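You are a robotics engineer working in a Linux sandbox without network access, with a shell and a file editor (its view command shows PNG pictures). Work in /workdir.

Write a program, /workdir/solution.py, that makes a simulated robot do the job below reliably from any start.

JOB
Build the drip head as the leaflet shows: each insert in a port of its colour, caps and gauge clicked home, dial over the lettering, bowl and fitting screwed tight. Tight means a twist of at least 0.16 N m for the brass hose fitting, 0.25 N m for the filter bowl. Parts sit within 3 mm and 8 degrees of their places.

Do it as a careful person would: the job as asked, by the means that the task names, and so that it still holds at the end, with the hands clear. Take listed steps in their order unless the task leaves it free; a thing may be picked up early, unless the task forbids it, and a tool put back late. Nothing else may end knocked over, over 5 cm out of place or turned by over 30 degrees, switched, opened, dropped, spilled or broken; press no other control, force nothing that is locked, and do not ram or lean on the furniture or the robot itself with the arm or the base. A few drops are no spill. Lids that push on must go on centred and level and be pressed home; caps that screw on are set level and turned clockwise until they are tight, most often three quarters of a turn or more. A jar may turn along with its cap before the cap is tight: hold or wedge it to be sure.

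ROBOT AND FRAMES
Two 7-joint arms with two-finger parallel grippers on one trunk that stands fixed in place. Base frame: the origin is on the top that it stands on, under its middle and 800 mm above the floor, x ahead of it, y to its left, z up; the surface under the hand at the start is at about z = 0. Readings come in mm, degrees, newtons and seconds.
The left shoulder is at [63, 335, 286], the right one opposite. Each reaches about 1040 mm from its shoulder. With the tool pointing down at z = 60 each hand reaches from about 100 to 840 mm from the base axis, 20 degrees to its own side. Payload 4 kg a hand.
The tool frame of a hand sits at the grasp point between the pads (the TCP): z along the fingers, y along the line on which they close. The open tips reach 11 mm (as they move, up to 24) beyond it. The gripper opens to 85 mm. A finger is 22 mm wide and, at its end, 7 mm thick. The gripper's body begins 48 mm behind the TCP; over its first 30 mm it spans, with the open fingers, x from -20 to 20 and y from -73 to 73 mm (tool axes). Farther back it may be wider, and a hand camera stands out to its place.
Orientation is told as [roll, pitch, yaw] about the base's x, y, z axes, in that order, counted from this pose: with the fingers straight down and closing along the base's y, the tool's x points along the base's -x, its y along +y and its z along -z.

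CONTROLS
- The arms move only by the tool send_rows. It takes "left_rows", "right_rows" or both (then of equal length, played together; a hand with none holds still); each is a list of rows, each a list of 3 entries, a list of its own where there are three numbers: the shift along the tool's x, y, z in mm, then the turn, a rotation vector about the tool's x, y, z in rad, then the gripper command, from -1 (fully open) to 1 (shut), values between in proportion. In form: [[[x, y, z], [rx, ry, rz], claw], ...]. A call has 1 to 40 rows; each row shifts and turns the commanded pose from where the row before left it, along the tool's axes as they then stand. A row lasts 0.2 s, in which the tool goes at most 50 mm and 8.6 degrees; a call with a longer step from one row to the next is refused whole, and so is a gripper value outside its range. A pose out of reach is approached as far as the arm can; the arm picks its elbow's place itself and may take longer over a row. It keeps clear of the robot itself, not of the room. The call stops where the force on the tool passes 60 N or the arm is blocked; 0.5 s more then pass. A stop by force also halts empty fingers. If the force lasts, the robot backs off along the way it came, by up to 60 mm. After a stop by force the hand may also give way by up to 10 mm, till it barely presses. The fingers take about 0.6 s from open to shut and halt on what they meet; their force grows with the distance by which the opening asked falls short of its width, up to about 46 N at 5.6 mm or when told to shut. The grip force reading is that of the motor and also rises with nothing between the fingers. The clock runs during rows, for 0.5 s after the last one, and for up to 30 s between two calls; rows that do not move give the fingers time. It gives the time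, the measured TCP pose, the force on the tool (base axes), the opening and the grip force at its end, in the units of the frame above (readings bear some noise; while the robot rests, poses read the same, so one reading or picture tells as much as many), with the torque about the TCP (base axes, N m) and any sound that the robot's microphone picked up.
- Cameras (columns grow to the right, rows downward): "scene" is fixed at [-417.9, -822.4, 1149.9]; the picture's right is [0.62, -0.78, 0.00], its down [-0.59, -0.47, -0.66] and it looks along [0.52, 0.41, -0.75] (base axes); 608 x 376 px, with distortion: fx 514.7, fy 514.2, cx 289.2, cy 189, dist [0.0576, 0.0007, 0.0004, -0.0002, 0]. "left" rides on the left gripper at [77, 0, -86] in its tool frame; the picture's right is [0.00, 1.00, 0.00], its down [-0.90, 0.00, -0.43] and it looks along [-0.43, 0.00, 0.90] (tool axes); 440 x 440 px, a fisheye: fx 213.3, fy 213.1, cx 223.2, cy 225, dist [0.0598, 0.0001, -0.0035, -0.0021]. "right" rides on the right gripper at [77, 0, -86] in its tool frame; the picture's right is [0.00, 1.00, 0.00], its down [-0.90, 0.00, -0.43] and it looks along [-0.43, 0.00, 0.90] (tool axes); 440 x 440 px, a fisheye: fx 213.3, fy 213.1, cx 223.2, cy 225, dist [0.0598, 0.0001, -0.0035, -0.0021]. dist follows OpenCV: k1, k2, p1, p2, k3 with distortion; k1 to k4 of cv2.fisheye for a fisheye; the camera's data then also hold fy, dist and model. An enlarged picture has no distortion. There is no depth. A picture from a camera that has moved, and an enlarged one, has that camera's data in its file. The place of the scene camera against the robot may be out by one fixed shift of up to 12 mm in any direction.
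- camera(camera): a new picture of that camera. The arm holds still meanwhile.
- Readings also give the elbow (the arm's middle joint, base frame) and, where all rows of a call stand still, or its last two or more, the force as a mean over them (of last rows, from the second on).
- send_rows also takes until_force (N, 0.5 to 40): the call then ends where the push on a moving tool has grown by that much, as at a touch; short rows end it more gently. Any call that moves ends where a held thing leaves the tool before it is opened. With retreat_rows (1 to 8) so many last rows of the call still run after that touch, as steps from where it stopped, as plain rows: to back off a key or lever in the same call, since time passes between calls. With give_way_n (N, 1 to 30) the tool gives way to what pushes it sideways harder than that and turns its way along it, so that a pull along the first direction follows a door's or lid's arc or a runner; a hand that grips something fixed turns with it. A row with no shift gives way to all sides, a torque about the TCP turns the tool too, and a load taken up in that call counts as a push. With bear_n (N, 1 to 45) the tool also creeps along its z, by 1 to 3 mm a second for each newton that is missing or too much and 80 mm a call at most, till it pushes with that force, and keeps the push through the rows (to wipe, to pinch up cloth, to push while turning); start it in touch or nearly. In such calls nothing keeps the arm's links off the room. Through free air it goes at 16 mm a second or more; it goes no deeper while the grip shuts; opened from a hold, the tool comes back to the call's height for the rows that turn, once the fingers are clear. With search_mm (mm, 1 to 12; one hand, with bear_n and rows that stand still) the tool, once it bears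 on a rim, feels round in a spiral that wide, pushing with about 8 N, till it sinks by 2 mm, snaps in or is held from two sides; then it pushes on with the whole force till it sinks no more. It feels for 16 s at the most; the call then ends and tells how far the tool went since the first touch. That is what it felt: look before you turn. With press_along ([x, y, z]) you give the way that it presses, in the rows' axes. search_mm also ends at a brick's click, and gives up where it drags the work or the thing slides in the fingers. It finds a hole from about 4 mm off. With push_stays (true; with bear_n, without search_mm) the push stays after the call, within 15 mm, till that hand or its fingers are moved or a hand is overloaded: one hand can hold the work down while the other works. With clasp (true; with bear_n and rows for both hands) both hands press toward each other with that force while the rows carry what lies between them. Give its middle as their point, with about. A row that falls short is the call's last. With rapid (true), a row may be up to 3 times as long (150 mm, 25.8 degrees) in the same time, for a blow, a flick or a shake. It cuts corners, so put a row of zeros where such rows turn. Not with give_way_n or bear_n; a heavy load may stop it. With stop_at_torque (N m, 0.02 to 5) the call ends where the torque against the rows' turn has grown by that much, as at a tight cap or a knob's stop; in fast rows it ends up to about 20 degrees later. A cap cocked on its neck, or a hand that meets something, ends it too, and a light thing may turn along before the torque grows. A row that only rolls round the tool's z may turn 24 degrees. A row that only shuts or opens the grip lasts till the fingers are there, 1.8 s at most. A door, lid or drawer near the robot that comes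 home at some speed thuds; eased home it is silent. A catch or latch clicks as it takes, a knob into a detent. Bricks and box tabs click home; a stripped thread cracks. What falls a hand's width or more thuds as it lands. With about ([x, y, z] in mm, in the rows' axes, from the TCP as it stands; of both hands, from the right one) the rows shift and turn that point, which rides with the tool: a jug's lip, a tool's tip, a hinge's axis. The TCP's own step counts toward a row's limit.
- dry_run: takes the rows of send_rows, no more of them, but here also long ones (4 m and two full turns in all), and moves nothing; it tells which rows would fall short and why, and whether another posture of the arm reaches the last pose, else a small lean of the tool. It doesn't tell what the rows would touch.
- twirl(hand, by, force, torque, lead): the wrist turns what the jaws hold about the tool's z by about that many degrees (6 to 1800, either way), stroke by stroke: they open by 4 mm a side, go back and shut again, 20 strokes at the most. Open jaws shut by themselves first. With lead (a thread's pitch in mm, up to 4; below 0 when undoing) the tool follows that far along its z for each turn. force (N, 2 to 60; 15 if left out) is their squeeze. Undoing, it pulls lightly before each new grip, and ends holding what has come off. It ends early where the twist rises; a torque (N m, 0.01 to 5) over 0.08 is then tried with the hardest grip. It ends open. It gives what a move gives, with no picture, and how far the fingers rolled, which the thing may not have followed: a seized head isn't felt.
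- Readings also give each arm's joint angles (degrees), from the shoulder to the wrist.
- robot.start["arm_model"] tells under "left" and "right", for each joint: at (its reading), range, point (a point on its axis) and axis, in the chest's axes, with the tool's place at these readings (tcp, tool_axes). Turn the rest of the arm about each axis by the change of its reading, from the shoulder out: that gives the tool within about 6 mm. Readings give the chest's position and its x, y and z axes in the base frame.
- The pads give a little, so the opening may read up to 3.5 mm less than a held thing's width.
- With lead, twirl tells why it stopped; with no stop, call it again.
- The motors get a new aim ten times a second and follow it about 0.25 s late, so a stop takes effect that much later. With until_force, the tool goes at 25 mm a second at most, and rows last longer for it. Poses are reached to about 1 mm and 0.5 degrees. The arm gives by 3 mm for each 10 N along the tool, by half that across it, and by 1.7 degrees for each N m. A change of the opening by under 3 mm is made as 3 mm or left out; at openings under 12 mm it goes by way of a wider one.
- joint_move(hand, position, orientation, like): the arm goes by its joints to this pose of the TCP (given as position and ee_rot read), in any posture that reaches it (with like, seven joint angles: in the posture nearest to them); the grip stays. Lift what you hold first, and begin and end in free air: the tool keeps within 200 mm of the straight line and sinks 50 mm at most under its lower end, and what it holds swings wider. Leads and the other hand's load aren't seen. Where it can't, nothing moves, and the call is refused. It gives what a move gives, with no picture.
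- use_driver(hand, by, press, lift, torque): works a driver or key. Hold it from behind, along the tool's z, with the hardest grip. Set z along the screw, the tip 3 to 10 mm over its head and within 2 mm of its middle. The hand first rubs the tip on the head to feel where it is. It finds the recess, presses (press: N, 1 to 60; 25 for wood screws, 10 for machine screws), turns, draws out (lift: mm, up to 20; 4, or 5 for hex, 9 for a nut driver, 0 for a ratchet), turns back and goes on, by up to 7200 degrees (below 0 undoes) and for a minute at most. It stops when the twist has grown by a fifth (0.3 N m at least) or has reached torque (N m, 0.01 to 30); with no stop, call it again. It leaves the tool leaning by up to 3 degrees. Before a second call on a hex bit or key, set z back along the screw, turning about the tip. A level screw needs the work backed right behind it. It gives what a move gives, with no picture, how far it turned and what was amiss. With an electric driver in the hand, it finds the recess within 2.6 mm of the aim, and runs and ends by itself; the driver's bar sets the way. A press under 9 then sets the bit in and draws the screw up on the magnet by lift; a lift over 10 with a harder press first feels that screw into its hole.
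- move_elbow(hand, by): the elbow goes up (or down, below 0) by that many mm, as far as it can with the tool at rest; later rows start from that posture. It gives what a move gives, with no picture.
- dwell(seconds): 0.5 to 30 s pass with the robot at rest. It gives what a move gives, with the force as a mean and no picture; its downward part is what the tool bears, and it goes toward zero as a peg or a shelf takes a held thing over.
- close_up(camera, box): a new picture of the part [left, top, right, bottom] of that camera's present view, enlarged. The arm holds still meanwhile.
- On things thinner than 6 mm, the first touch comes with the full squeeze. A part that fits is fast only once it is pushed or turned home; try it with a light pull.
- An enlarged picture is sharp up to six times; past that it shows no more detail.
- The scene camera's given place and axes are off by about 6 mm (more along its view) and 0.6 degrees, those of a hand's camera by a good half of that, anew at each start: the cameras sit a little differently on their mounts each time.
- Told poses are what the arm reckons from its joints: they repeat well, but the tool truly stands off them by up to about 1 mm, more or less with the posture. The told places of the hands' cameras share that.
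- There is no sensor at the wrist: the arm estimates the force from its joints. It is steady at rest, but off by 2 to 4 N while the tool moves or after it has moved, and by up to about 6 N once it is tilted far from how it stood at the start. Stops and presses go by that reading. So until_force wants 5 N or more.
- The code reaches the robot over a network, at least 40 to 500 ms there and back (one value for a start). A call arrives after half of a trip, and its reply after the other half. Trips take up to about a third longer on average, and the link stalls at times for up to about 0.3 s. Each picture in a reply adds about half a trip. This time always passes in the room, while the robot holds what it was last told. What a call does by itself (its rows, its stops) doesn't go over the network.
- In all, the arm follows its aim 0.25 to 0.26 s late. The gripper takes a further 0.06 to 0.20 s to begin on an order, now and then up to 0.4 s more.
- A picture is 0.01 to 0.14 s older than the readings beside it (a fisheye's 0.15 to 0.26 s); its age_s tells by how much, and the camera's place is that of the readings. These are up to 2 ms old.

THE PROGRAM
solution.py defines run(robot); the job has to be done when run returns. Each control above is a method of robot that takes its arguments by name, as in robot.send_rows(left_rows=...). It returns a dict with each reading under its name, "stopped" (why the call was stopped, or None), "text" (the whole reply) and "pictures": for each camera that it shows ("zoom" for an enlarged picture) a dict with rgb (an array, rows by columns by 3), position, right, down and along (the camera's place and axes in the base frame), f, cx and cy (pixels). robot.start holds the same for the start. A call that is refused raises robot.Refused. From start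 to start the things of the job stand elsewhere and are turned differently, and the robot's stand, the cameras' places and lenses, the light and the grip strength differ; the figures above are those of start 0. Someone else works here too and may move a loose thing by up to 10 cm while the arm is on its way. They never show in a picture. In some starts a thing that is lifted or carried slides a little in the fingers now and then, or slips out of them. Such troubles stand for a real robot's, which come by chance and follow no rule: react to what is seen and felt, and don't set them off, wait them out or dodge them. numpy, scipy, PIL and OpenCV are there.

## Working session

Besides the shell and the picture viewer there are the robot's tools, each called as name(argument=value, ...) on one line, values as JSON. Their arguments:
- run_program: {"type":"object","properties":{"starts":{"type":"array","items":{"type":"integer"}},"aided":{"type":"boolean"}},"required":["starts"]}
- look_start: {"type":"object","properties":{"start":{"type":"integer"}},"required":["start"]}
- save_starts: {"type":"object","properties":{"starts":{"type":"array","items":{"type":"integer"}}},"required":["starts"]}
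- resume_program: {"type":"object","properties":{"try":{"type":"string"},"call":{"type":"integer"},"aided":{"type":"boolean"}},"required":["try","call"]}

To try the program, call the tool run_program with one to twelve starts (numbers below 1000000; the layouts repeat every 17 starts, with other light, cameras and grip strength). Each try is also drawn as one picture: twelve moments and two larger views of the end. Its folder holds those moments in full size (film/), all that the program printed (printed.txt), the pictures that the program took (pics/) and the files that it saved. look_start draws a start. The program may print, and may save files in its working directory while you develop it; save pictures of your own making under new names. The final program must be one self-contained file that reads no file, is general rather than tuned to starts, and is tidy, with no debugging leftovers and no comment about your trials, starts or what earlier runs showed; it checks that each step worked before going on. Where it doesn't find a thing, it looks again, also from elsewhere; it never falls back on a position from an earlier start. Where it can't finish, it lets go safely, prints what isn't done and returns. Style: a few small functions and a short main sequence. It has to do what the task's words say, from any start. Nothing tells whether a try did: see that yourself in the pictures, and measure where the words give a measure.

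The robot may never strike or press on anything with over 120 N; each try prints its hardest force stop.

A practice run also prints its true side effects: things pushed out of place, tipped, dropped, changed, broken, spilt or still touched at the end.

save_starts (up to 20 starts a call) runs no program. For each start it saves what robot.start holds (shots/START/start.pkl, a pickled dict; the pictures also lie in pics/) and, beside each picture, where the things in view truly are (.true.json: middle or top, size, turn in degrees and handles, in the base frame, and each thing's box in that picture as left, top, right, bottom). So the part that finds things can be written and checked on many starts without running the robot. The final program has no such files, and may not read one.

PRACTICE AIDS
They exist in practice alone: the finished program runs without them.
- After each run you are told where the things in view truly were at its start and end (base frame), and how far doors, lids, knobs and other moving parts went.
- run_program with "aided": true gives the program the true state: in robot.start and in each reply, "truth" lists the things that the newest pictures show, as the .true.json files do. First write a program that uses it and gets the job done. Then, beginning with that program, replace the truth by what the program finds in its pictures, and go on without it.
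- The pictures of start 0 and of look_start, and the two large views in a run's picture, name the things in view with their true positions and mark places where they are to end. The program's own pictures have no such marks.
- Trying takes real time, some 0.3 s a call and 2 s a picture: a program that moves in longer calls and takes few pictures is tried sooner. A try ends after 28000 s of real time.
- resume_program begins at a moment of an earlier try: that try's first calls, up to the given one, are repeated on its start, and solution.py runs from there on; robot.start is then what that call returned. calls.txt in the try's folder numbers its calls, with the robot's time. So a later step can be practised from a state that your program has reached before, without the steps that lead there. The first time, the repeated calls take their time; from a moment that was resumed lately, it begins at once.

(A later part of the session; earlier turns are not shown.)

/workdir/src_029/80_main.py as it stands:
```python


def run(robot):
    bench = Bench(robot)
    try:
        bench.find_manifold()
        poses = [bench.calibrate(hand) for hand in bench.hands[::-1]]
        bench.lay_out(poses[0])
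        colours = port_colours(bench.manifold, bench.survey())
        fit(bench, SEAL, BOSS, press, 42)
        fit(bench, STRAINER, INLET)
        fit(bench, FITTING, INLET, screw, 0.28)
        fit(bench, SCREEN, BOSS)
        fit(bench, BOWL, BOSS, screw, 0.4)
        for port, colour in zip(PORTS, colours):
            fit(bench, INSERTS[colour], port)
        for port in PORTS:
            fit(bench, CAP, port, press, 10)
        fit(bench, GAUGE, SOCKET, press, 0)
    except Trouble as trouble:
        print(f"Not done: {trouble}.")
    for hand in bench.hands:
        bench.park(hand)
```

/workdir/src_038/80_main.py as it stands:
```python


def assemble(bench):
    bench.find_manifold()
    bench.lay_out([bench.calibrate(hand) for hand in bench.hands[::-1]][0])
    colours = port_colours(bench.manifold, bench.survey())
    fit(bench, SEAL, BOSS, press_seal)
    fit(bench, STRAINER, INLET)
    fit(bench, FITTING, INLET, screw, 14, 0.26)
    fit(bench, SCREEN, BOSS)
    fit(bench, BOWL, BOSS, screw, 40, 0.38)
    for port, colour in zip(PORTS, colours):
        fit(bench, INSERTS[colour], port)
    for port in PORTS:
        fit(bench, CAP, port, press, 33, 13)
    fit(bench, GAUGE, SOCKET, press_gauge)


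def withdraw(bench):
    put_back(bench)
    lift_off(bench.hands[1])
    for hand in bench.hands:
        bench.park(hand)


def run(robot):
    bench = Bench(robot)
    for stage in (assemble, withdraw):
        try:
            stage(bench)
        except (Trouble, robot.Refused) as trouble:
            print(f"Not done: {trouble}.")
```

```bash
cd /workdir; cat src/55_find.py src/60_bench.py
```

```text
# ---------------------------------------------------------------- finding things

def scan(shape, rests, spots, views, screens, blur):
    """For each spot, the best agreement of the views with any of the rests there, and which."""
    sums, counts = np.zeros((len(rests), len(spots))), np.zeros(len(spots))
    cells = spots[:, :2] // 110 @ (1, 100)
    for cell in np.unique(cells):
        inside = np.flatnonzero(cells == cell)
        middle = spots[inside].mean(0)
        for view in views:
            seen = inside[view.shows(spots[inside] + 25 * Z, 10)]
            seen = seen[~hidden(spots[seen] + 25 * Z, view.eye, screens, range(0, 300, 20))]
            if len(seen):
                counts[seen] += 1
                shifts = spots[seen] - middle
                sums[:, seen] += [sweep(shape, pose(middle) @ T, shifts, view, blur) for T in rests]
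    return sums.max(0) / (counts + 0.3), sums.argmax(0)


def peaks(spots, scores, count, apart):
    """The indices of the best spots that lie apart from one another."""
    scores, found = scores.copy(), []
    while len(found) < count and scores.max(initial=0) > 0:
        found.append(scores.argmax())
        scores[norm(spots[:, :2] - spots[found[-1], :2], axis=1) < apart] = 0
    return found


def find_manifold(views):
    """The pose under which all nine round features of the manifold lie on round edges."""
    xs, ys = np.arange(100, 500, 2.5), np.arange(-850, 600, 2.5)
    spots = lattice(xs, ys, [0])
    scores = scan(Shape(turned(*PORT)), [np.eye(4)], spots, views, [], 1.4)[0]
    guesses = np.array([pose(spots[i]) @ turn(Z, heading) @ pose(-port) for port in PORTS
                        for i in peaks(spots, scores, 4, 25) for heading in range(360)])
    cells = (carry(guesses, [*PORTS, SOCKET, BOSS, INLET]) - spots[0])[..., :2] / 2.5
    means = ndimage.map_coordinates(scores.reshape(len(xs), -1), cells.T, order=1).mean(0)
    return guesses[means.argmax()] if means.max() > 0.4 else None


def find_sprayer(views, place):
    """The solids of the spray bottle near a place, found by its green body and orange nozzle."""
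    green, orange, oval = (127, 0.25), (35, 0.3), circle(1, 0, 0.4)[0]
    marks = [(oval * (22, 38, 0) + 65 * Z, green, 2), (oval * (30, 48, 0) + 65 * Z, green, -1),
             (lattice((-6, 0, 6), (-56, -46), [218]), orange, 1),
             (lattice((-6, 6), (-62, -40), [218]), orange, -0.5)]
    best = pose(place)
    for shifts, headings in ((patch(140, 7), range(0, 360, 15)), (patch(8, 1), range(-14, 15, 2))):
        guesses = np.array([best @ pose(shift) for shift in shifts])
        guesses = np.concatenate([guesses @ turn(Z, heading) for heading in headings])
        scores = sum(weight * view.tint(carry(guesses, points), colour).mean(1)
                     for view in views for points, colour, weight in marks)
        best = guesses[np.argmax(scores)]
    return placed(best, SPRAYER) if np.max(scores) > 0.5 * len(views) else []


def sightings(views, manifold, reach, slack):
    """For each view that shows the manifold: points on it, and the pixels at which they appear."""
    for view in views:
        frame = pose(view.target(58))
        tries = pivoted(manifold, frame, Z, (-slack / 3, 0, slack / 3))
        fit = shifted(MANIFOLD, tries, [view], patch(reach, 1))
        fit = refine(MANIFOLD, fit, [view], frame, slack * np.array([1, 1, 1, 0.2, 0.2, 0.4]))
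        if match(MANIFOLD, fit, view) > 0.35:
            points = view.trace(MANIFOLD, fit, 15, [])[0]
            yield view, carry(inv(fit), points), view.pixels(points), view.scale(frame[:3, 3])


def fit_mount(hand, views, manifold):
    """Corrects a camera's mount so that its views agree about the manifold's pose; gives that.

    All points of a view share the error of the arm's pose, so that each view counts only once.
    """
    def adopt(guess):
        hand.mount = nudge(np.eye(4), guess[:6])
        return manifold @ pose((*guess[6:8], 0)) @ turn(Z, guess[8])

    def misses(guess):
        T = adopt(guess)
        gaps = [(view.pixels(carry(T, points)) - pixels).ravel() / scale / 0.4
                for view, points, pixels, scale in seen]
        gaps = [gap / np.sqrt(len(gap) / 2 * np.hypot(1, gap / 2)) for gap in gaps]
        return np.concatenate(gaps + [guess[:6] / (4, 4, 8, 0.3, 0.3, 0.2)])

    guess = np.zeros(9)
    for reach, slack in ((12, 4), (2, 1), (0, 0.5)):
        seen = list(sightings(views, adopt(guess), reach, slack))
        if len(seen) < 4:
            raise Trouble(f"the {hand.side} camera does not make out the manifold")
        guess = optimize.least_squares(misses, guess).x
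    return adopt(guess)


def port_colours(manifold, views):
    """The colour of each port; there are two of each."""
    names = 2 * list(HUES)
    tints = np.zeros((len(PORTS), len(names)))
    for view in views:
        for row, port in zip(tints, PORTS):
            ring = carry(manifold, port + circle(16.5, DECK, 5)[0])
            if view.shows(ring).all():
                row += [view.tint(ring, INSERTS[name].colour).mean() for name in names]
    return [names[k] for k in optimize.linear_sum_assignment(-tints)[1]]


def likeness(kind, T, views, screens):
    """How well the views bear out a part at that pose, in outline and colour."""
    scores, weights = [0], [0.1]
    for view in views:
        points, normals = view.trace(kind.shape, T, 1.5, screens)
        if len(points) > 20:
            outline = view.agreement(points, normals, 0.4, patch(0.5, 0.5)).max()
            colour = view.tint(carry(T, kind.marks), kind.colour).mean()
            scores.append(outline * min(1, 0.2 + 1.3 * colour))
            weights.append(len(points) / len(view.trace(kind.shape, T, 1.5)[0]))
    return np.average(scores, weights=weights)


def dial_forward(T, views):
    """The gauge's pose, turned round if the ticks of its dial show on the other side."""
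    evidence = 0
    for view in views:
        facing = T[:3, 0] @ unit(view.eye - Part(GAUGE, T).centre)
        face = T @ pose(GAUGE.middle * Z) @ turn(Y, np.copysign(90, facing))
        rings = carry(face, [circle(r, 10, r / 30)[0] for r in (14, 15, 16, 17)])
        if abs(facing) > 0.2 and view.shows(rings).all():
            evidence += facing * np.clip(np.log(view.stripes(rings) / 0.062 + 0.01), -1, 1)
    return T @ turn(Z, 180 * (evidence > 0.03))


def scored(kind, T, views, screens):
    score = likeness(kind, T, views, screens)
    return Part(kind, dial_forward(T, views) if kind is GAUGE else T, score)


def fit_resting(kind, T, views, screens, reach):
    """A part near that pose, fitted as one that rests on something level."""
    part = Part(kind, T)
    turns = [0] if part.stands and kind is not GAUGE else range(-12, 13, 4)
    tries = pivoted(T, pose(part.centre), Z, turns)
    T = shifted(kind.shape, tries, views, patch(reach, 1), screens)
    lean = 0.02 if part.stands else 1.0
    T = refine(kind.shape, T, views, pose(Part(kind, T).centre), (3, 3, 0.2, lean, lean, 5),
               screens, (2, 1.2, 0.8, 0.6))
    return scored(kind, T, views, screens)


def fit_leaning(part, views, screens):
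    """A part, fitted anew as one that is propped up by an edge or by other things."""
    kind, frame = part.kind, pose(part.centre) @ turn(Z, compass(part.pose[:3, 2]))
    rolls = (-16, 0, 16) if kind is GAUGE else [0]
    tilts = patch(42, 12) if kind is SEAL else lattice(rolls, range(-30, 31, 10), (-14, 0, 14))
    tries = [nudge(frame, (0, 0, 0, *tilt)) @ part.pose for tilt in tilts]
    shifts = np.concatenate([patch(7.5, 1.5) + z * Z for z in range(-8, 17, 2)])
    T = shifted(kind.shape, tries, views, shifts, screens, 1.0)
    T = refine(kind.shape, T, views, pose(Part(kind, T).centre), (5, 5, 5, 8, 8, 8),
               screens, (4, 3, 3, 2, 1.2, 0.8))
    return scored(kind, T, views, screens)


def sense(kind, T, view):
    """How well a stem's colour or the bowl's ribs bear out the way in which a lying part points."""
    if kind in STEMS:
        low, high, colour = STEMS[kind]
        return 0.2 * view.tint(carry(T, np.linspace(low * Z, high * Z, 6)), colour).mean()
    a = np.radians(compass(carry(inv(T), [view.eye])[0])) + np.linspace(-1, 1, 110)
    arc = kind.radius * np.stack([np.cos(a), np.sin(a), 0 * a], -1)
    bands = np.array([[carry(T, arc + z * Z) for z in range(low, low + 8)] for low in (54, 12)])
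    ribs, smooth = map(view.stripes, bands)
    return 0.2 * (ribs - smooth) / (ribs + smooth + 0.01) * view.shows(bands).all()


def fit_pointing(part, views, screens, reach, margin):
    """A lying part, taken to point another way where that fits better by the margin."""
    def support(T):
        return np.mean([sense(kind, T, view) for view in views])

    kind, middle = part.kind, part.pose @ pose(part.kind.middle * Z)
    if part.stands or len(kind.ends) == 2 or part.score < 0.2:
        return part
    tries = pivoted(part.pose, middle, X, [180])
    if kind is GAUGE:
        tries = [T for T in pivoted(part.pose, middle, X, range(20, 341, 10)) if T[2, 2] < 0.45]
    other = fit_resting(kind, max(tries, key=support), views, screens, reach)
    better = other.score + support(other.pose) > part.score + support(part.pose) + margin
    return other if better else part


def fit_loose(kind, T, views, screens, reach, margin):
    """A loose part near that pose, whichever way it points or leans."""
    seen = fit_pointing(fit_resting(kind, T, views, screens, reach), views, screens, reach, margin)
    doubtful = 0.15 < seen.score < (0.75 if kind is SEAL else 0 if seen.stands else 0.6)
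    if doubtful and np.ptp([view.told for view in views], axis=0).max() > 50:
        leaning = fit_leaning(seen, views, screens)
        if kind is SEAL or not leaning.stands:
            spin = turn(Z, compass(leaning.pose[:3, 2]) - compass(seen.pose[:3, 2]))
            level = pose(leaning.centre * FLAT) @ spin @ pose(-seen.centre * FLAT) @ seen.pose
            seen = max(seen, fit_resting(kind, level, views, screens, 4), key=lambda p: p.score)
            seen = leaning if leaning.score > seen.score + 0.08 else seen
            seen = fit_pointing(seen, views, screens, reach, margin)
    return seen


def fit_held(kind, T, view):
    """A held part near that pose. It may have slid; the gauge may also have tipped or rolled."""
    def settled(start, handicap):
        fit = refine(kind.shape, start, [view], tool, (0.3, 0.2, 2, 0.3, 1, 0.3))
        tries = pivoted(fit, fit @ pose(kind.middle * Z), X, rolls)
        fit = max(tries, key=lambda rolled: match(kind.shape, rolled, view))
        seen = Part(kind, fit, likeness(kind, fit, [view], []))
        return seen.score - handicap, seen

    tool, play = view.hand.pose, round(kind.radius / 4)
    tips, rolls = ((0, -8, 8), np.arange(-15, 15.1, 0.5)) if kind is GAUGE else ([0], [0])
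    shifts = lattice(range(-play, play + 1), [0], range(-3 - play, 15)) @ tool[:3, :3].T
    fits = [settled(shifted(kind.shape, pivoted(T, tool, Y, [tip]), [view], shifts),
                    0.08 + abs(tip) / 200) for tip in tips]
    return max(settled(T, 0), *fits, key=lambda fit: fit[0])[1]


def tinted(kind, spots, views):
    """How far each spot shows the kind's colour, on average over the views."""
    marks = kind.marks if kind is SEAL else lattice([0], [0], (8, 16, 24))
    sums, counts = np.zeros(len(spots)), np.full(len(spots), 0.01)
    for view in views:
        seen = view.shows(spots + 15 * Z)
        if seen.any():
            sums[seen] += view.tint(spots[seen, None] + marks, kind.colour).mean(1)
            counts[seen] += 1
    return sums / counts


def candidates(kind, rests, spots, views, screens):
    """The likeliest places of a kind of part among the spots, each fitted to the views."""
    tint = tinted(kind, spots, views) if kind.colour != GREY else np.ones(len(spots))
    spots, tint = spots[tint > 0.2], tint[tint > 0.2]
    scores, which = scan(kind.shape, rests, spots, views, screens, kind.step / 2)
    for i in peaks(spots, scores * np.minimum(0.2 + tint, 1), 2 * kind.count + 5, kind.radius + 4):
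        near = [view for view in views if view.shows(spots[i] + 25 * Z)]
        sights = np.concatenate([np.linspace(spots[i], view.eye, 12) for view in near])
        T = pose(spots[i]) @ rests[which[i]]
        yield fit_loose(kind, T, near, nearby(screens, sights, 70), 5, 0)


# ---------------------------------------------------------------- what the robot knows

ALL_ROUND = (135, 45, -45, -135)
UNEXPLORED = [box((100, -900, -100), (900, 900, 240)), box((450, -900, 0), (900, 900, 300))]


def all_round(height, x, y):
    return [(yaw, height, x, y) for yaw in ALL_ROUND]


class Bench:
    """The two hands and what is known about the things in front of them.

    `origin` is the manifold's pose at the start. The poses of fitted parts are told in the
    manifold's frame. `part` and `move` are those under way.
    """

    def __init__(self, robot):
        self.hands = [Hand(robot, "left"), Hand(robot, "right")]
        self.scenery = TRUNK + UNEXPLORED
        self.loose, self.fitted, self.doubted, self.sprayer = [], [], [], []
        self.manifold = self.origin = self.part = self.move = None
        self.surveys = 0

    @property
    def floors(self):
        if self.origin is None:
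            return []
        return placed(self.origin, [TABLE, BOARD, RAILS]) + placed(self.manifold, [BLOCK])

    def obstacles(self, but=None):
        """Everything but the floors."""
        def solids(parts):
            return [solid for part in parts if part is not but for solid in part.solids]

        if self.manifold is None:
            return self.scenery
        built = placed(self.manifold, MANIFOLD.solids + [BLOCK] + solids(self.fitted))
        return self.scenery + built + solids(self.loose)

    def screens(self, but=None):
        """What is taken to hide a part from a camera: all obstacles but the gauge's holder."""
        return [solid for solid in self.obstacles(but) if solid is not self.scenery[-1]]

    def travel(self, hand, goal, then=(), but=None):
        """Takes a hand to a pose, once the other one is out of the way."""
        other = self.hands[hand is self.hands[0]]
        if not other.bearing:
            self.park(other)
        if hand.twisted and not len(hand.load):
            self.park(hand)
        return hand.travel(goal, self.obstacles(but) + self.floors + other.solids(), then)

    def park(self, hand):
        """Takes an empty hand up and aside, and leaves its arm in an easy posture."""
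        side = 1 if hand.side == "left" else -1
        place, yaw = [260, 676 * side, 370], -90 * side
        there = (norm(hand.aim[:3, 3] - place) < 30
                 or hand.travel(tool_pose(place, yaw), self.obstacles() + self.floors))
        if not there:
            hand.feel((370 - hand.aim[2, 3]) * Z, 12)
        if hand.pose[2, 3] > 300 and (hand.twisted or not there):
            hand.unwind(place, yaw)
        if norm(hand.aim[:3, 3] - place) > 30:
            raise Trouble(f"the {hand.side} arm finds no way to its resting place")

    def photograph(self, ys, xs=(180, 380)):
        """Views of the bench from high up, from each of these places along it."""
        views = []
        for k, y in sorted(enumerate(ys), key=lambda stop: (stop[1] > 0, abs(stop[1]))):
            hand, side = (self.hands[0], 1) if y > 0 else (self.hands[1], -1)
            if self.travel(hand, tool_pose((250 + 70 * (k % 2), y - 77 * side, 330), -90 * side)):
                views += [hand.look(rectangle(120, 120, [20]) + (x, y, 0)) for x in xs]
        return views

    def surround(self, spot, stations, hand=None):
        """Views of a spot; a station is a yaw, a height and the reach of the view in x and y."""
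        hand = hand or min(self.hands, key=lambda h: abs(norm(spot - SHOULDERS[h.side]) - 520))
        out, views = unit((spot - SHOULDERS[hand.side]) * FLAT), []
        places = [spot * FLAT + back * out for back in sorted(range(-200, 200, 10), key=abs)]
        hand.asked = FULL_OPENING
        for yaw, height, x, y in stations:
            tools = np.array([tool_pose(p + height * Z, yaw + compass(-out)) for p in places])
            if self.travel(hand, tools[np.argmin(np.maximum(strain(hand.side, tools), 0.3))]):
                views.append(hand.look(places[0] + rectangle(x, y, [40])))
        return views

    def find_manifold(self):
        for hand in self.hands:
            hand.move(raised(hand.aim, 360 - hand.aim[2, 3]))
        views = []
        for ys in ((0, -200, -400), (100, 300, 500, -100, -300, -500, -700)):
            views += self.photograph(ys)
            found = find_manifold(views)
            if found is not None:
                return self.lay_out(found)
        raise Trouble("the manifold is nowhere to be seen")

    def lay_out(self, manifold):
        self.manifold = self.origin = manifold
        self.scenery = TRUNK + self.sprayer + placed(manifold, SCENERY + [HOLDER])

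    def find_sprayer(self):
        place = carry(self.origin @ BOARD[0], [(0, -BOARD[1][1] - 70, 0)])[0] * FLAT
        self.sprayer = find_sprayer(self.surround(place, all_round(330, 130, 130)), place)
        self.lay_out(self.origin)

    def calibrate(self):
        """Looks at the manifold from all round, near and far, to correct each camera's mount."""
        line, fits = carry(self.manifold, lattice([0], range(-60, 160, 10), [0])), []
        stations = all_round(150, 45, 95) + [(yaw, 310, 45, 140) for yaw in (-60, 60)]
        for hand in self.hands[::-1]:
            spot = line[np.argmin(np.maximum(norm(line - SHOULDERS[hand.side], axis=1), 690))]
            fits.append(fit_mount(hand, self.surround(spot, stations, hand), self.manifold))
        self.lay_out(fits[0])

    def refit(self, views, place, screens=(), reach=5, turns=range(-2, 3)):
        """Corrects the manifold's pose by views of a place on it; tells whether they show it."""
        if not views:
            return False
        shape = Shape(*MANIFOLD.pieces, *[(seat.pose @ frame, *rest) for seat in self.fitted
                                          for frame, *rest in seat.kind.shape.pieces])
        frame, step = self.manifold @ pose(place + DECK * Z), 1 + reach / 55
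        screens = [*screens, *placed(self.manifold, shape.solids)]
        tries = pivoted(self.manifold, frame, Z, turns)
        moved = shifted(shape, tries, views, patch(reach, step), screens, 0.6 * step)
        spread = 2, 2, 0.02, 0.01, 0.01, 0.15 * len(views)
        fits = [refine(shape, start, views, frame, spread, screens, (1.5 * step, 1, 0.6))
                for start in (self.manifold, moved)]
        scores = [np.mean([match(shape, fit, view, screens) for view in views]) for fit in fits]
        if max(scores) > 0.3:
            self.manifold = fits[np.argmax(scores)]
        return max(scores) > 0.3

    def follow_manifold(self):
        """Finds the manifold anew, near where it was, in views of the whole of it."""
        views = self.surround(self.manifold[:3, 3], all_round(300, 110, 210))
        self.refit(views, SOCKET, reach=110, turns=np.arange(-30, 31, 1.5))

    def examine(self, place):
        """Views of a place on the manifold from all round."""
        views = self.surround(carry(self.manifold, [place])[0], all_round(210, 50, 50))
        if not self.refit(views, place):
            raise Trouble("the manifold is not where it was")
        return views

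    def missing(self, kind):
        return kind.count - sum(part.kind is kind for part in self.loose + self.fitted)

    def doubts(self, part):
        """How often a part has given trouble in the place where it is."""
        return sum(other.kind is part.kind and other.overlaps(part) for other in self.doubted)

    def spots(self, kind, standing, views, middle, reach):
        """The places in the views at which a part of that kind could be at rest."""
        holstered = kind is GAUGE and standing
        if holstered:
            spots = carry(self.origin @ HOLDER[0], patch(4, 2))
        else:
            xs, ys = np.arange(-480, 260, kind.step), np.arange(-590, 700, kind.step)
            spots = carry(self.origin, lattice(xs, ys, [0]))
        spots = spots[norm((spots - middle) * FLAT, axis=1) < reach]
        shown = sum((view.shows(spots) for view in views), np.zeros(len(spots)))
        spots = ground(spots[shown > 0], self.floors)
        return spots if holstered else spots[distance(spots + 8 * Z, self.obstacles()) > 4]

    def has_room(self, part):
        """Whether a part could be there, for all that is known of other things."""
        gap = distance(part.centre, self.obstacles())
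        free = part.kind is SEAL or gap > min(part.kind.radius / 2, 8)
        return free and not any(map(part.overlaps, self.loose))

    def detect(self, views, middle, reach, least):
        """Looks in the views for the parts whose places are not known, the plainest kinds first."""
        for group in ([SEAL, BOWL, FITTING, *INSERTS.values()], [CAP, GAUGE, SCREEN], [STRAINER]):
            found, screens = [], self.screens()
            for kind in filter(self.missing, group):
                for lying, rests in enumerate(kind.rests()):
                    spots = self.spots(kind, not lying, views, middle, reach)
                    for part in candidates(kind, rests, spots, views, screens):
                        part.score *= 0.7 if lying and kind in (SCREEN, STRAINER) else 1
                        part.score *= 0.85 ** min(self.doubts(part), 2)
                        found.append(part)
            for part in sorted(found, key=lambda part: -part.score):
                if part.score > least and self.missing(part.kind) and self.has_room(part):
                    self.loose.append(part)

    def survey(self):
        """Finds all loose parts anew; the second time farther out, and then also from close by."""
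        for hand in self.hands:
            hand.grip(FULL_OPENING)
        far, xs = (550, (-20, 180, 380)) if self.surveys else (450, (180, 380))
        ys = self.origin[1, 3] + np.arange(-far, far + 1, 100) + (0, 50, -25, 25)[self.surveys % 4]
        views = self.photograph(ys, xs)
        if self.surveys > 1:
            for place in carry(self.origin, lattice((-140, 40), range(-400, 401, 160), [0])):
                views += self.surround(place, all_round(280, 115, 115))
        self.surveys += 1
        self.loose = []
        self.detect(views, self.origin[:3, 3], far + 110, 0.25)
        return views

    def search(self, place):
        """Looks round a place for the parts whose places are not known."""
        self.detect(self.surround(place, all_round(280, 115, 115)), place, 150, 0.42)

    def choose(self, kind):
        """The loose part to go on with: one already moved, or the freest, or what hems that in."""
        def merit(part):
            room = min(distance(part.centre, self.obstacles(part)), 50)
            return 100 * bool(part.stops) + 50 * part.score - 30 * self.doubts(part) + room

        if not any(part.kind is kind for part in self.loose):
            self.survey()
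        part = max((part for part in self.loose if part.kind is kind), key=merit, default=None)
        if not part:
            raise Trouble(f"no loose {kind.name} is to be seen")
        close = [other for other in self.loose if self.doubts(part) > self.doubts(other) + 1
                 and distance(part.centre, other.solids) < kind.radius + 40]
        return (close + [part])[0]
```

```bash
cd /workdir; cat src/65_plan.py src/80_main.py
```

```text
# ---------------------------------------------------------------- choosing how to move a part

HOVER = 70
HEADINGS = range(0, 360, 15)


class Hold:
    """The tool's pose in a part's frame, the width between the pads, and the room on the way in."""

    def __init__(self, tool, width, room, cost):
        self.tool, self.width, self.room, self.cost = tool, width, room, cost

    def fits(self, kind):
        """Whether the tool is near enough to the part's axis to fit the part from this hold."""
        return abs(self.tool[2, 2]) > np.cos(np.radians(3 if kind in (FITTING, BOWL) else 43))


class Move:
    """One hand's way to take a part, and the poses in which it can let go of it, the best first."""

    def __init__(self, hand, hold, purpose, goals, costs):
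        self.hand, self.hold, self.purpose, self.cost = hand, hold, purpose, costs.min()
        self.goals = goals[np.argsort(costs)[:np.isfinite(costs).sum()]]
        self.source = self.grasp = None


def upright(tools):
    return (tools[..., 2, 2] < -0.45) & (abs(tools[..., 2, 1]) < 0.4)


def off_floor(tools, tips, floors):
    """The tool poses, lifted along their pads till the finger tips clear the floor."""
    points = carry(tools, tips)
    depths = ground(points.reshape(-1, 3), floors).reshape(points.shape) - points
    up = Z - tools[0, :3, 1] * tools[0, 2, 1]
    return [pose(up / up[2] * max(0, depth + 1.5)) @ tool
            for tool, depth in zip(tools, depths[..., 2].max(1))]


def looseness(line):
    """How poor a hold is whose line of touch has these points, 1 mm apart, told from the tips."""
    x, _, depth = -line.T
    length = np.sum((abs(x) < 10.5) & (depth > 0.5))
    if length < 5 or depth[abs(x) < 20].max() > 38:
        return np.inf
    return max(0, 2 - length / 10, 5 - length / 2) + abs(x.mean()) / 20


def bar_holds(part, bar, headings, offsets, floors):
    """The ways to take a part across one of its bars, each as deep as the floor allows."""
    frame, half, width = part.pose @ bar[0], *bar[1:]
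    line, tip = carry(frame, np.arange(0.5 - half, half)[:, None] * Z), tip_reach(width)
    tips = np.vstack([rectangle(11, width / 2 + out, [tip]) for out in (0, 14)])
    places = frame @ np.array([pose(offset) for offset in offsets])
    rooms = [room for room in (7, 3.5) if width + 2 * room < FULL_OPENING]
    for (heading, extra), lean in itertools.product(headings, range(0, 360, 10)):
        centred = turn(Z, heading) @ turn(Y, lean) @ DOWN @ pose((10 - tip) * Z)
        for tool in off_floor(places @ centred, tips, floors) if upright(frame @ centred) else ():
            end_on = abs(tool[:3, :3] @ SIGHT @ part.pose[:3, 2]) > 0.97
            cost = looseness(carry(inv(tool), line) - tip * Z) + extra + 2 * end_on
            if cost < np.inf:
                yield from (Hold(inv(part.pose) @ tool, width, room, cost) for room in rooms)


def holds(part, floors, makeshift=False):
    """The ways to take a part across its main bar or, as a makeshift, across its other ones."""
    main, *others = part.kind.bars
    if part.kind is SEAL:
        leans = (-21, -14, 14, 21) if makeshift else (0, -7, 7)
        for yaw, lean in itertools.product(HEADINGS, leans):
            tool = tool_pose((0, 0, 0), yaw) @ turn(Y, lean) @ pose(-tip_reach(46) * Z)
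            yield Hold(tool, 26, 19, abs(lean) / 10)
    elif makeshift:
        skews = [(end + skew, 1 + abs(skew) / 4) for end in (0, 180) for skew in range(-24, 25, 12)]
        for bar in others:
            yield from bar_holds(part, bar, skews, patch(12, 3)[:, [0, 2, 1]], floors)
    else:
        offsets = np.linspace(-main[1] * Z, main[1] * Z, 7)
        yield from bar_holds(part, main, [(heading, 0) for heading in HEADINGS], offsets, floors)


def effort(hand, tools):
    """For each tool pose, how awkward it is for an arm; infinite if it is out of the question."""
    stages = tools, tools @ pose(-HOVER * Z), raised(tools, 60)
    load = np.max([strain(hand.side, stage) for stage in stages], axis=0)
    cost = 2 * load ** 2 + 2 * (1 + tools[:, 2, 2]) + 2 * abs(tools[:, 2, 1])
    return np.where((load < 1) & upright(tools), cost, np.inf)


def risk(tools, width, room, obstacles, floors, own=()):
    """For each tool pose, how near the hand comes to things as it opens or shuts and leaves."""
    opening = width + 2 * room
    opened, body = finger_points(opening), body_points(opening)
    fingers = np.vstack([finger_points(width), opened, opened - 35 * Z])
    outer = body[norm(body[:, :2], axis=1) > 50]
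    body = np.vstack([body, *[outer - back * Z for back in np.linspace(0, HOVER, 4)[1:]]])
    near = np.minimum(clearance(tools, fingers, obstacles), clearance(tools, opened, own))
    near[clearance(tools, finger_points(opening + 3), floors) < 0.2] = -1
    far = np.minimum(clearance(tools, body, obstacles + floors),
                     clearance(raised(tools, 50), body[::2], obstacles))
    costs = 4 * np.exp(-near.clip(0) / 3) + 3 * np.exp(-far.clip(0) / 10)
    return np.where((near > -1) & (far > 3), costs + (near < 1) * (20 - 4 * near), np.inf)


def pickings(bench, part, makeshift=False):
    """The costs, hands and holds with which a part can be taken, the cheapest first."""
    options, found = list(holds(part, bench.floors, makeshift)), []
    for width, room in {(hold.width, hold.room) for hold in options}:
        alike = [hold for hold in options if (hold.width, hold.room) == (width, room)]
        tools = part.pose @ np.array([hold.tool for hold in alike])
        costs = risk(tools, width, room, bench.obstacles(part), bench.floors, part.solids)
        costs += [hold.cost for hold in alike] + np.clip(-3 * tools[:, 2, 0] - 1, 0, 1)
        for hand in bench.hands:
            far = norm(hand.aim[:3, 3] - part.centre) > 400
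            totals = costs + effort(hand, tools) + hand.wariness(tools) + 0.3 * far
            totals[forearm_gap(hand.side, tools, bench.scenery) < 5] = np.inf
            found += [(total, hand, hold) for total, hold in zip(totals, alike) if total < np.inf]
    hard = bench.doubts(part) or all(total > 6 for total, _, _ in found)
    if not makeshift and (hard or part.kind is GAUGE and not part.stands):
        found += pickings(bench, part, True)
    return sorted(found, key=lambda option: option[0])


def placings(bench, hand, part, hold, goals, extras=0):
    """What it costs to let go of a part at each of the goals; only the easier ones are weighed."""
    tools = goals @ hold.tool
    costs = effort(hand, tools) + extras
    costs[forearm_gap(hand.side, tools, bench.scenery) < 5] = np.inf
    easy = np.argsort(costs)[:min(np.isfinite(costs).sum(), 60)]
    risks = np.full(len(goals), np.inf)
    if len(easy):
        risks[easy] = risk(tools[easy], hold.width, hold.room, bench.obstacles(part), bench.floors)
    return costs + risks


def plumb_effort(bench, kind, spots, seat):
    """For each spot, how awkward it is for the better arm to point down there and at the seat."""
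    places = np.array([pose(spot + kind.middle * Z) for spot in [*spots, seat]])
    efforts = np.min([[effort(hand, places @ turn(Z, yaw) @ DOWN) for hand in bench.hands]
                      for yaw in ALL_ROUND], axis=0)
    return (efforts[:, :-1] + efforts[:, -1:]).min(0).clip(0, 8)


def free_spots(bench, part, seat):
    """A few level places with room round them, from which the seat is easy to reach."""
    floors, obstacles = bench.floors, bench.obstacles(part)
    board, rails = placed(bench.origin, [BOARD, RAILS])
    size = max(part.kind.radius, part.kind.height / 2)
    spots = carry(bench.origin, lattice(range(-210, 100, 10), range(-450, 450, 15), [0]))
    spots, rim = ground(spots, floors), circle(size + 4, 0, size / 2)[0]
    level = np.all([ground(spots + point, floors)[:, 2] == spots[:, 2] for point in rim], axis=0)
    spots = spots[level & (spots[:, 2] < 20)]
    room = distance(spots + 15 * Z, obstacles + [rails])
    room = np.where(spots[:, 2] > 1, room, np.minimum(room, distance(spots, [board]))) - size
    headroom = np.min([distance(spots + height * Z, obstacles) for height in (180, 260)], axis=0)
    way = norm(spots - part.centre, axis=1) + norm(spots - seat, axis=1)
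    merits = 400 + np.minimum(room, 50) + np.minimum(headroom, 110) - way / 8
    merits -= 15 * plumb_effort(bench, part.kind, spots, seat)
    return spots[peaks(spots, (room > 22) * merits, 6, 70)]


def prospects(bench, part, rest, goals, seats):
    """For each pose in which a part can be laid down, what it then costs to bring it upright."""
    ways, costs, on_rim = {}, np.full(len(goals), np.inf), rest[2, 2] > 0.1
    for hold in sorted(holds(Part(part.kind, rest), [TABLE], on_rim), key=lambda hold: hold.cost):
        useful = hold.fits(GAUGE) if part.kind is GAUGE else True
        if useful and upright(hold.tool) and abs((rest @ hold.tool)[2, 1]) < 0.1:
            ways.setdefault(tuple(hold.tool[:3, :3].round(1).ravel()), hold)
    for hand, hold in itertools.product(bench.hands, ways.values()):
        then = placings(bench, hand, part, hold, seats).min() if part.kind is GAUGE else 0
        then += hold.cost * on_rim
        costs = np.minimum(costs, placings(bench, hand, part, hold, goals, then))
    return np.minimum(costs, 15) + 5 * on_rim


def destinations(bench, part, seat):
    """Where a part may go next, with what that costs later: into its seat, on its foot or side."""
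    def detour(goals):
        places = goals[:, :3, 3]
        way = norm(places - part.centre, axis=1) + norm(places - place[:3, 3], axis=1)
        again = sum(4 + 3 * (norm((places - stop) * FLAT, axis=1) < 60) for stop in part.stops)
        return way / 400 + again

    kind, place = part.kind, bench.manifold @ seat.at(seat.release)
    turns = np.array([turn(Z, heading) @ end for heading in HEADINGS for end in kind.ends])
    seats = place @ (turns[:1] if kind is GAUGE else turns)
    if kind is seat.kind:
        yield "seat", seats, 0
    spots = free_spots(bench, part, place[:3, 3])
    if not len(spots):
        return
    if kind is not GAUGE:
        goals = np.concatenate([pose(spot) @ turns for spot in spots])
        later = plumb_effort(bench, kind, spots, place[:3, 3]).repeat(len(turns))
        yield "stand", goals, 5 + detour(goals) + later
    rolls = (0, 180) if kind is GAUGE else () if part.stands else (0,)
    for rest in [group[0] @ turn(Z, roll) for group in kind.rests()[1:] for roll in rolls]:
        goals = np.array([pose(spot) @ turn(Z, yaw) @ rest for spot in spots for yaw in HEADINGS])
        later = prospects(bench, part, rest, goals, seats)
        yield "lay", goals, 9 + len(part.stops) + detour(goals) + later


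def plan(bench, part, seat):
    """The moves that bring a part nearer to its seat, the best first."""
    def settled(bound):
        return len(moves) > 20 and min(move.cost for move in moves) < bound

    picks, moves = pickings(bench, part), []
    marks = [(0, 0, 0), (0, 0, 30), (30 * (part.kind is GAUGE), 0, 0)]
    for purpose, goals, extras in destinations(bench, part, seat):
        known = {}
        for cost, hand, hold in picks:
            if settled(cost + np.min(extras)):
                break
            if purpose != "seat" or hold.fits(part.kind):
                key = hand, *np.round(carry(inv(hold.tool), marks).ravel() / 2)
                if key not in known:
                    known[key] = placings(bench, hand, part, hold, goals, extras)
                if known[key].min() < np.inf:
                    moves.append(Move(hand, hold, purpose, goals, cost + known[key]))
        if settled(np.min(extras) + 5):
            break
    return sorted(moves, key=lambda move: move.cost)


# ---------------------------------------------------------------- the job

def fit(bench, kind, place, fasten=None, **how):
    """Fits one part and makes it fast; after trouble it takes stock and tries again."""
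    seat, troubled = Seat(kind, place), False
    for hand in bench.hands:
        hand.clicked = False
    for _ in range(20):
        try:
            if troubled:
                recover(bench, seat)
            troubled = False
            if seat not in bench.fitted:
                advance(bench, seat)
            if fasten and seat in bench.fitted:
                fasten(bench, seat, **how)
            if seat in bench.fitted:
                seat.pose = seat.at(seat.home)
                return
        except (Trouble, bench.hands[0].robot.Refused) as trouble:
            print(f"Trying again: {trouble}.")
            troubled = True
    raise Trouble(f"the {kind.name} could not be fitted, nor what comes after it")


def assemble(bench):
    bench.find_manifold()
    bench.find_sprayer()
    bench.calibrate()
    colours = port_colours(bench.manifold, bench.survey())
    fit(bench, SEAL, BOSS, press_seal)
    fit(bench, STRAINER, INLET)
    fit(bench, FITTING, INLET, screw, depth=14, torque=0.26)
    fit(bench, SCREEN, BOSS)
    fit(bench, BOWL, BOSS, screw, depth=40, torque=0.38)
    for port, colour in zip(PORTS, colours):
        fit(bench, INSERTS[colour], port)
    for port in PORTS:
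        fit(bench, CAP, port, press, shoulder=33, opening=13)
    fit(bench, GAUGE, SOCKET, press_gauge)


def withdraw(bench):
    put_back(bench)
    lift_off(bench.hands[1])
    for hand in bench.hands:
        bench.park(hand)


def run(robot):
    bench = Bench(robot)
    for stage in (assemble, withdraw):
        try:
            stage(bench)
        except (Trouble, robot.Refused) as trouble:
            print(f"Not done: {trouble}.")
```

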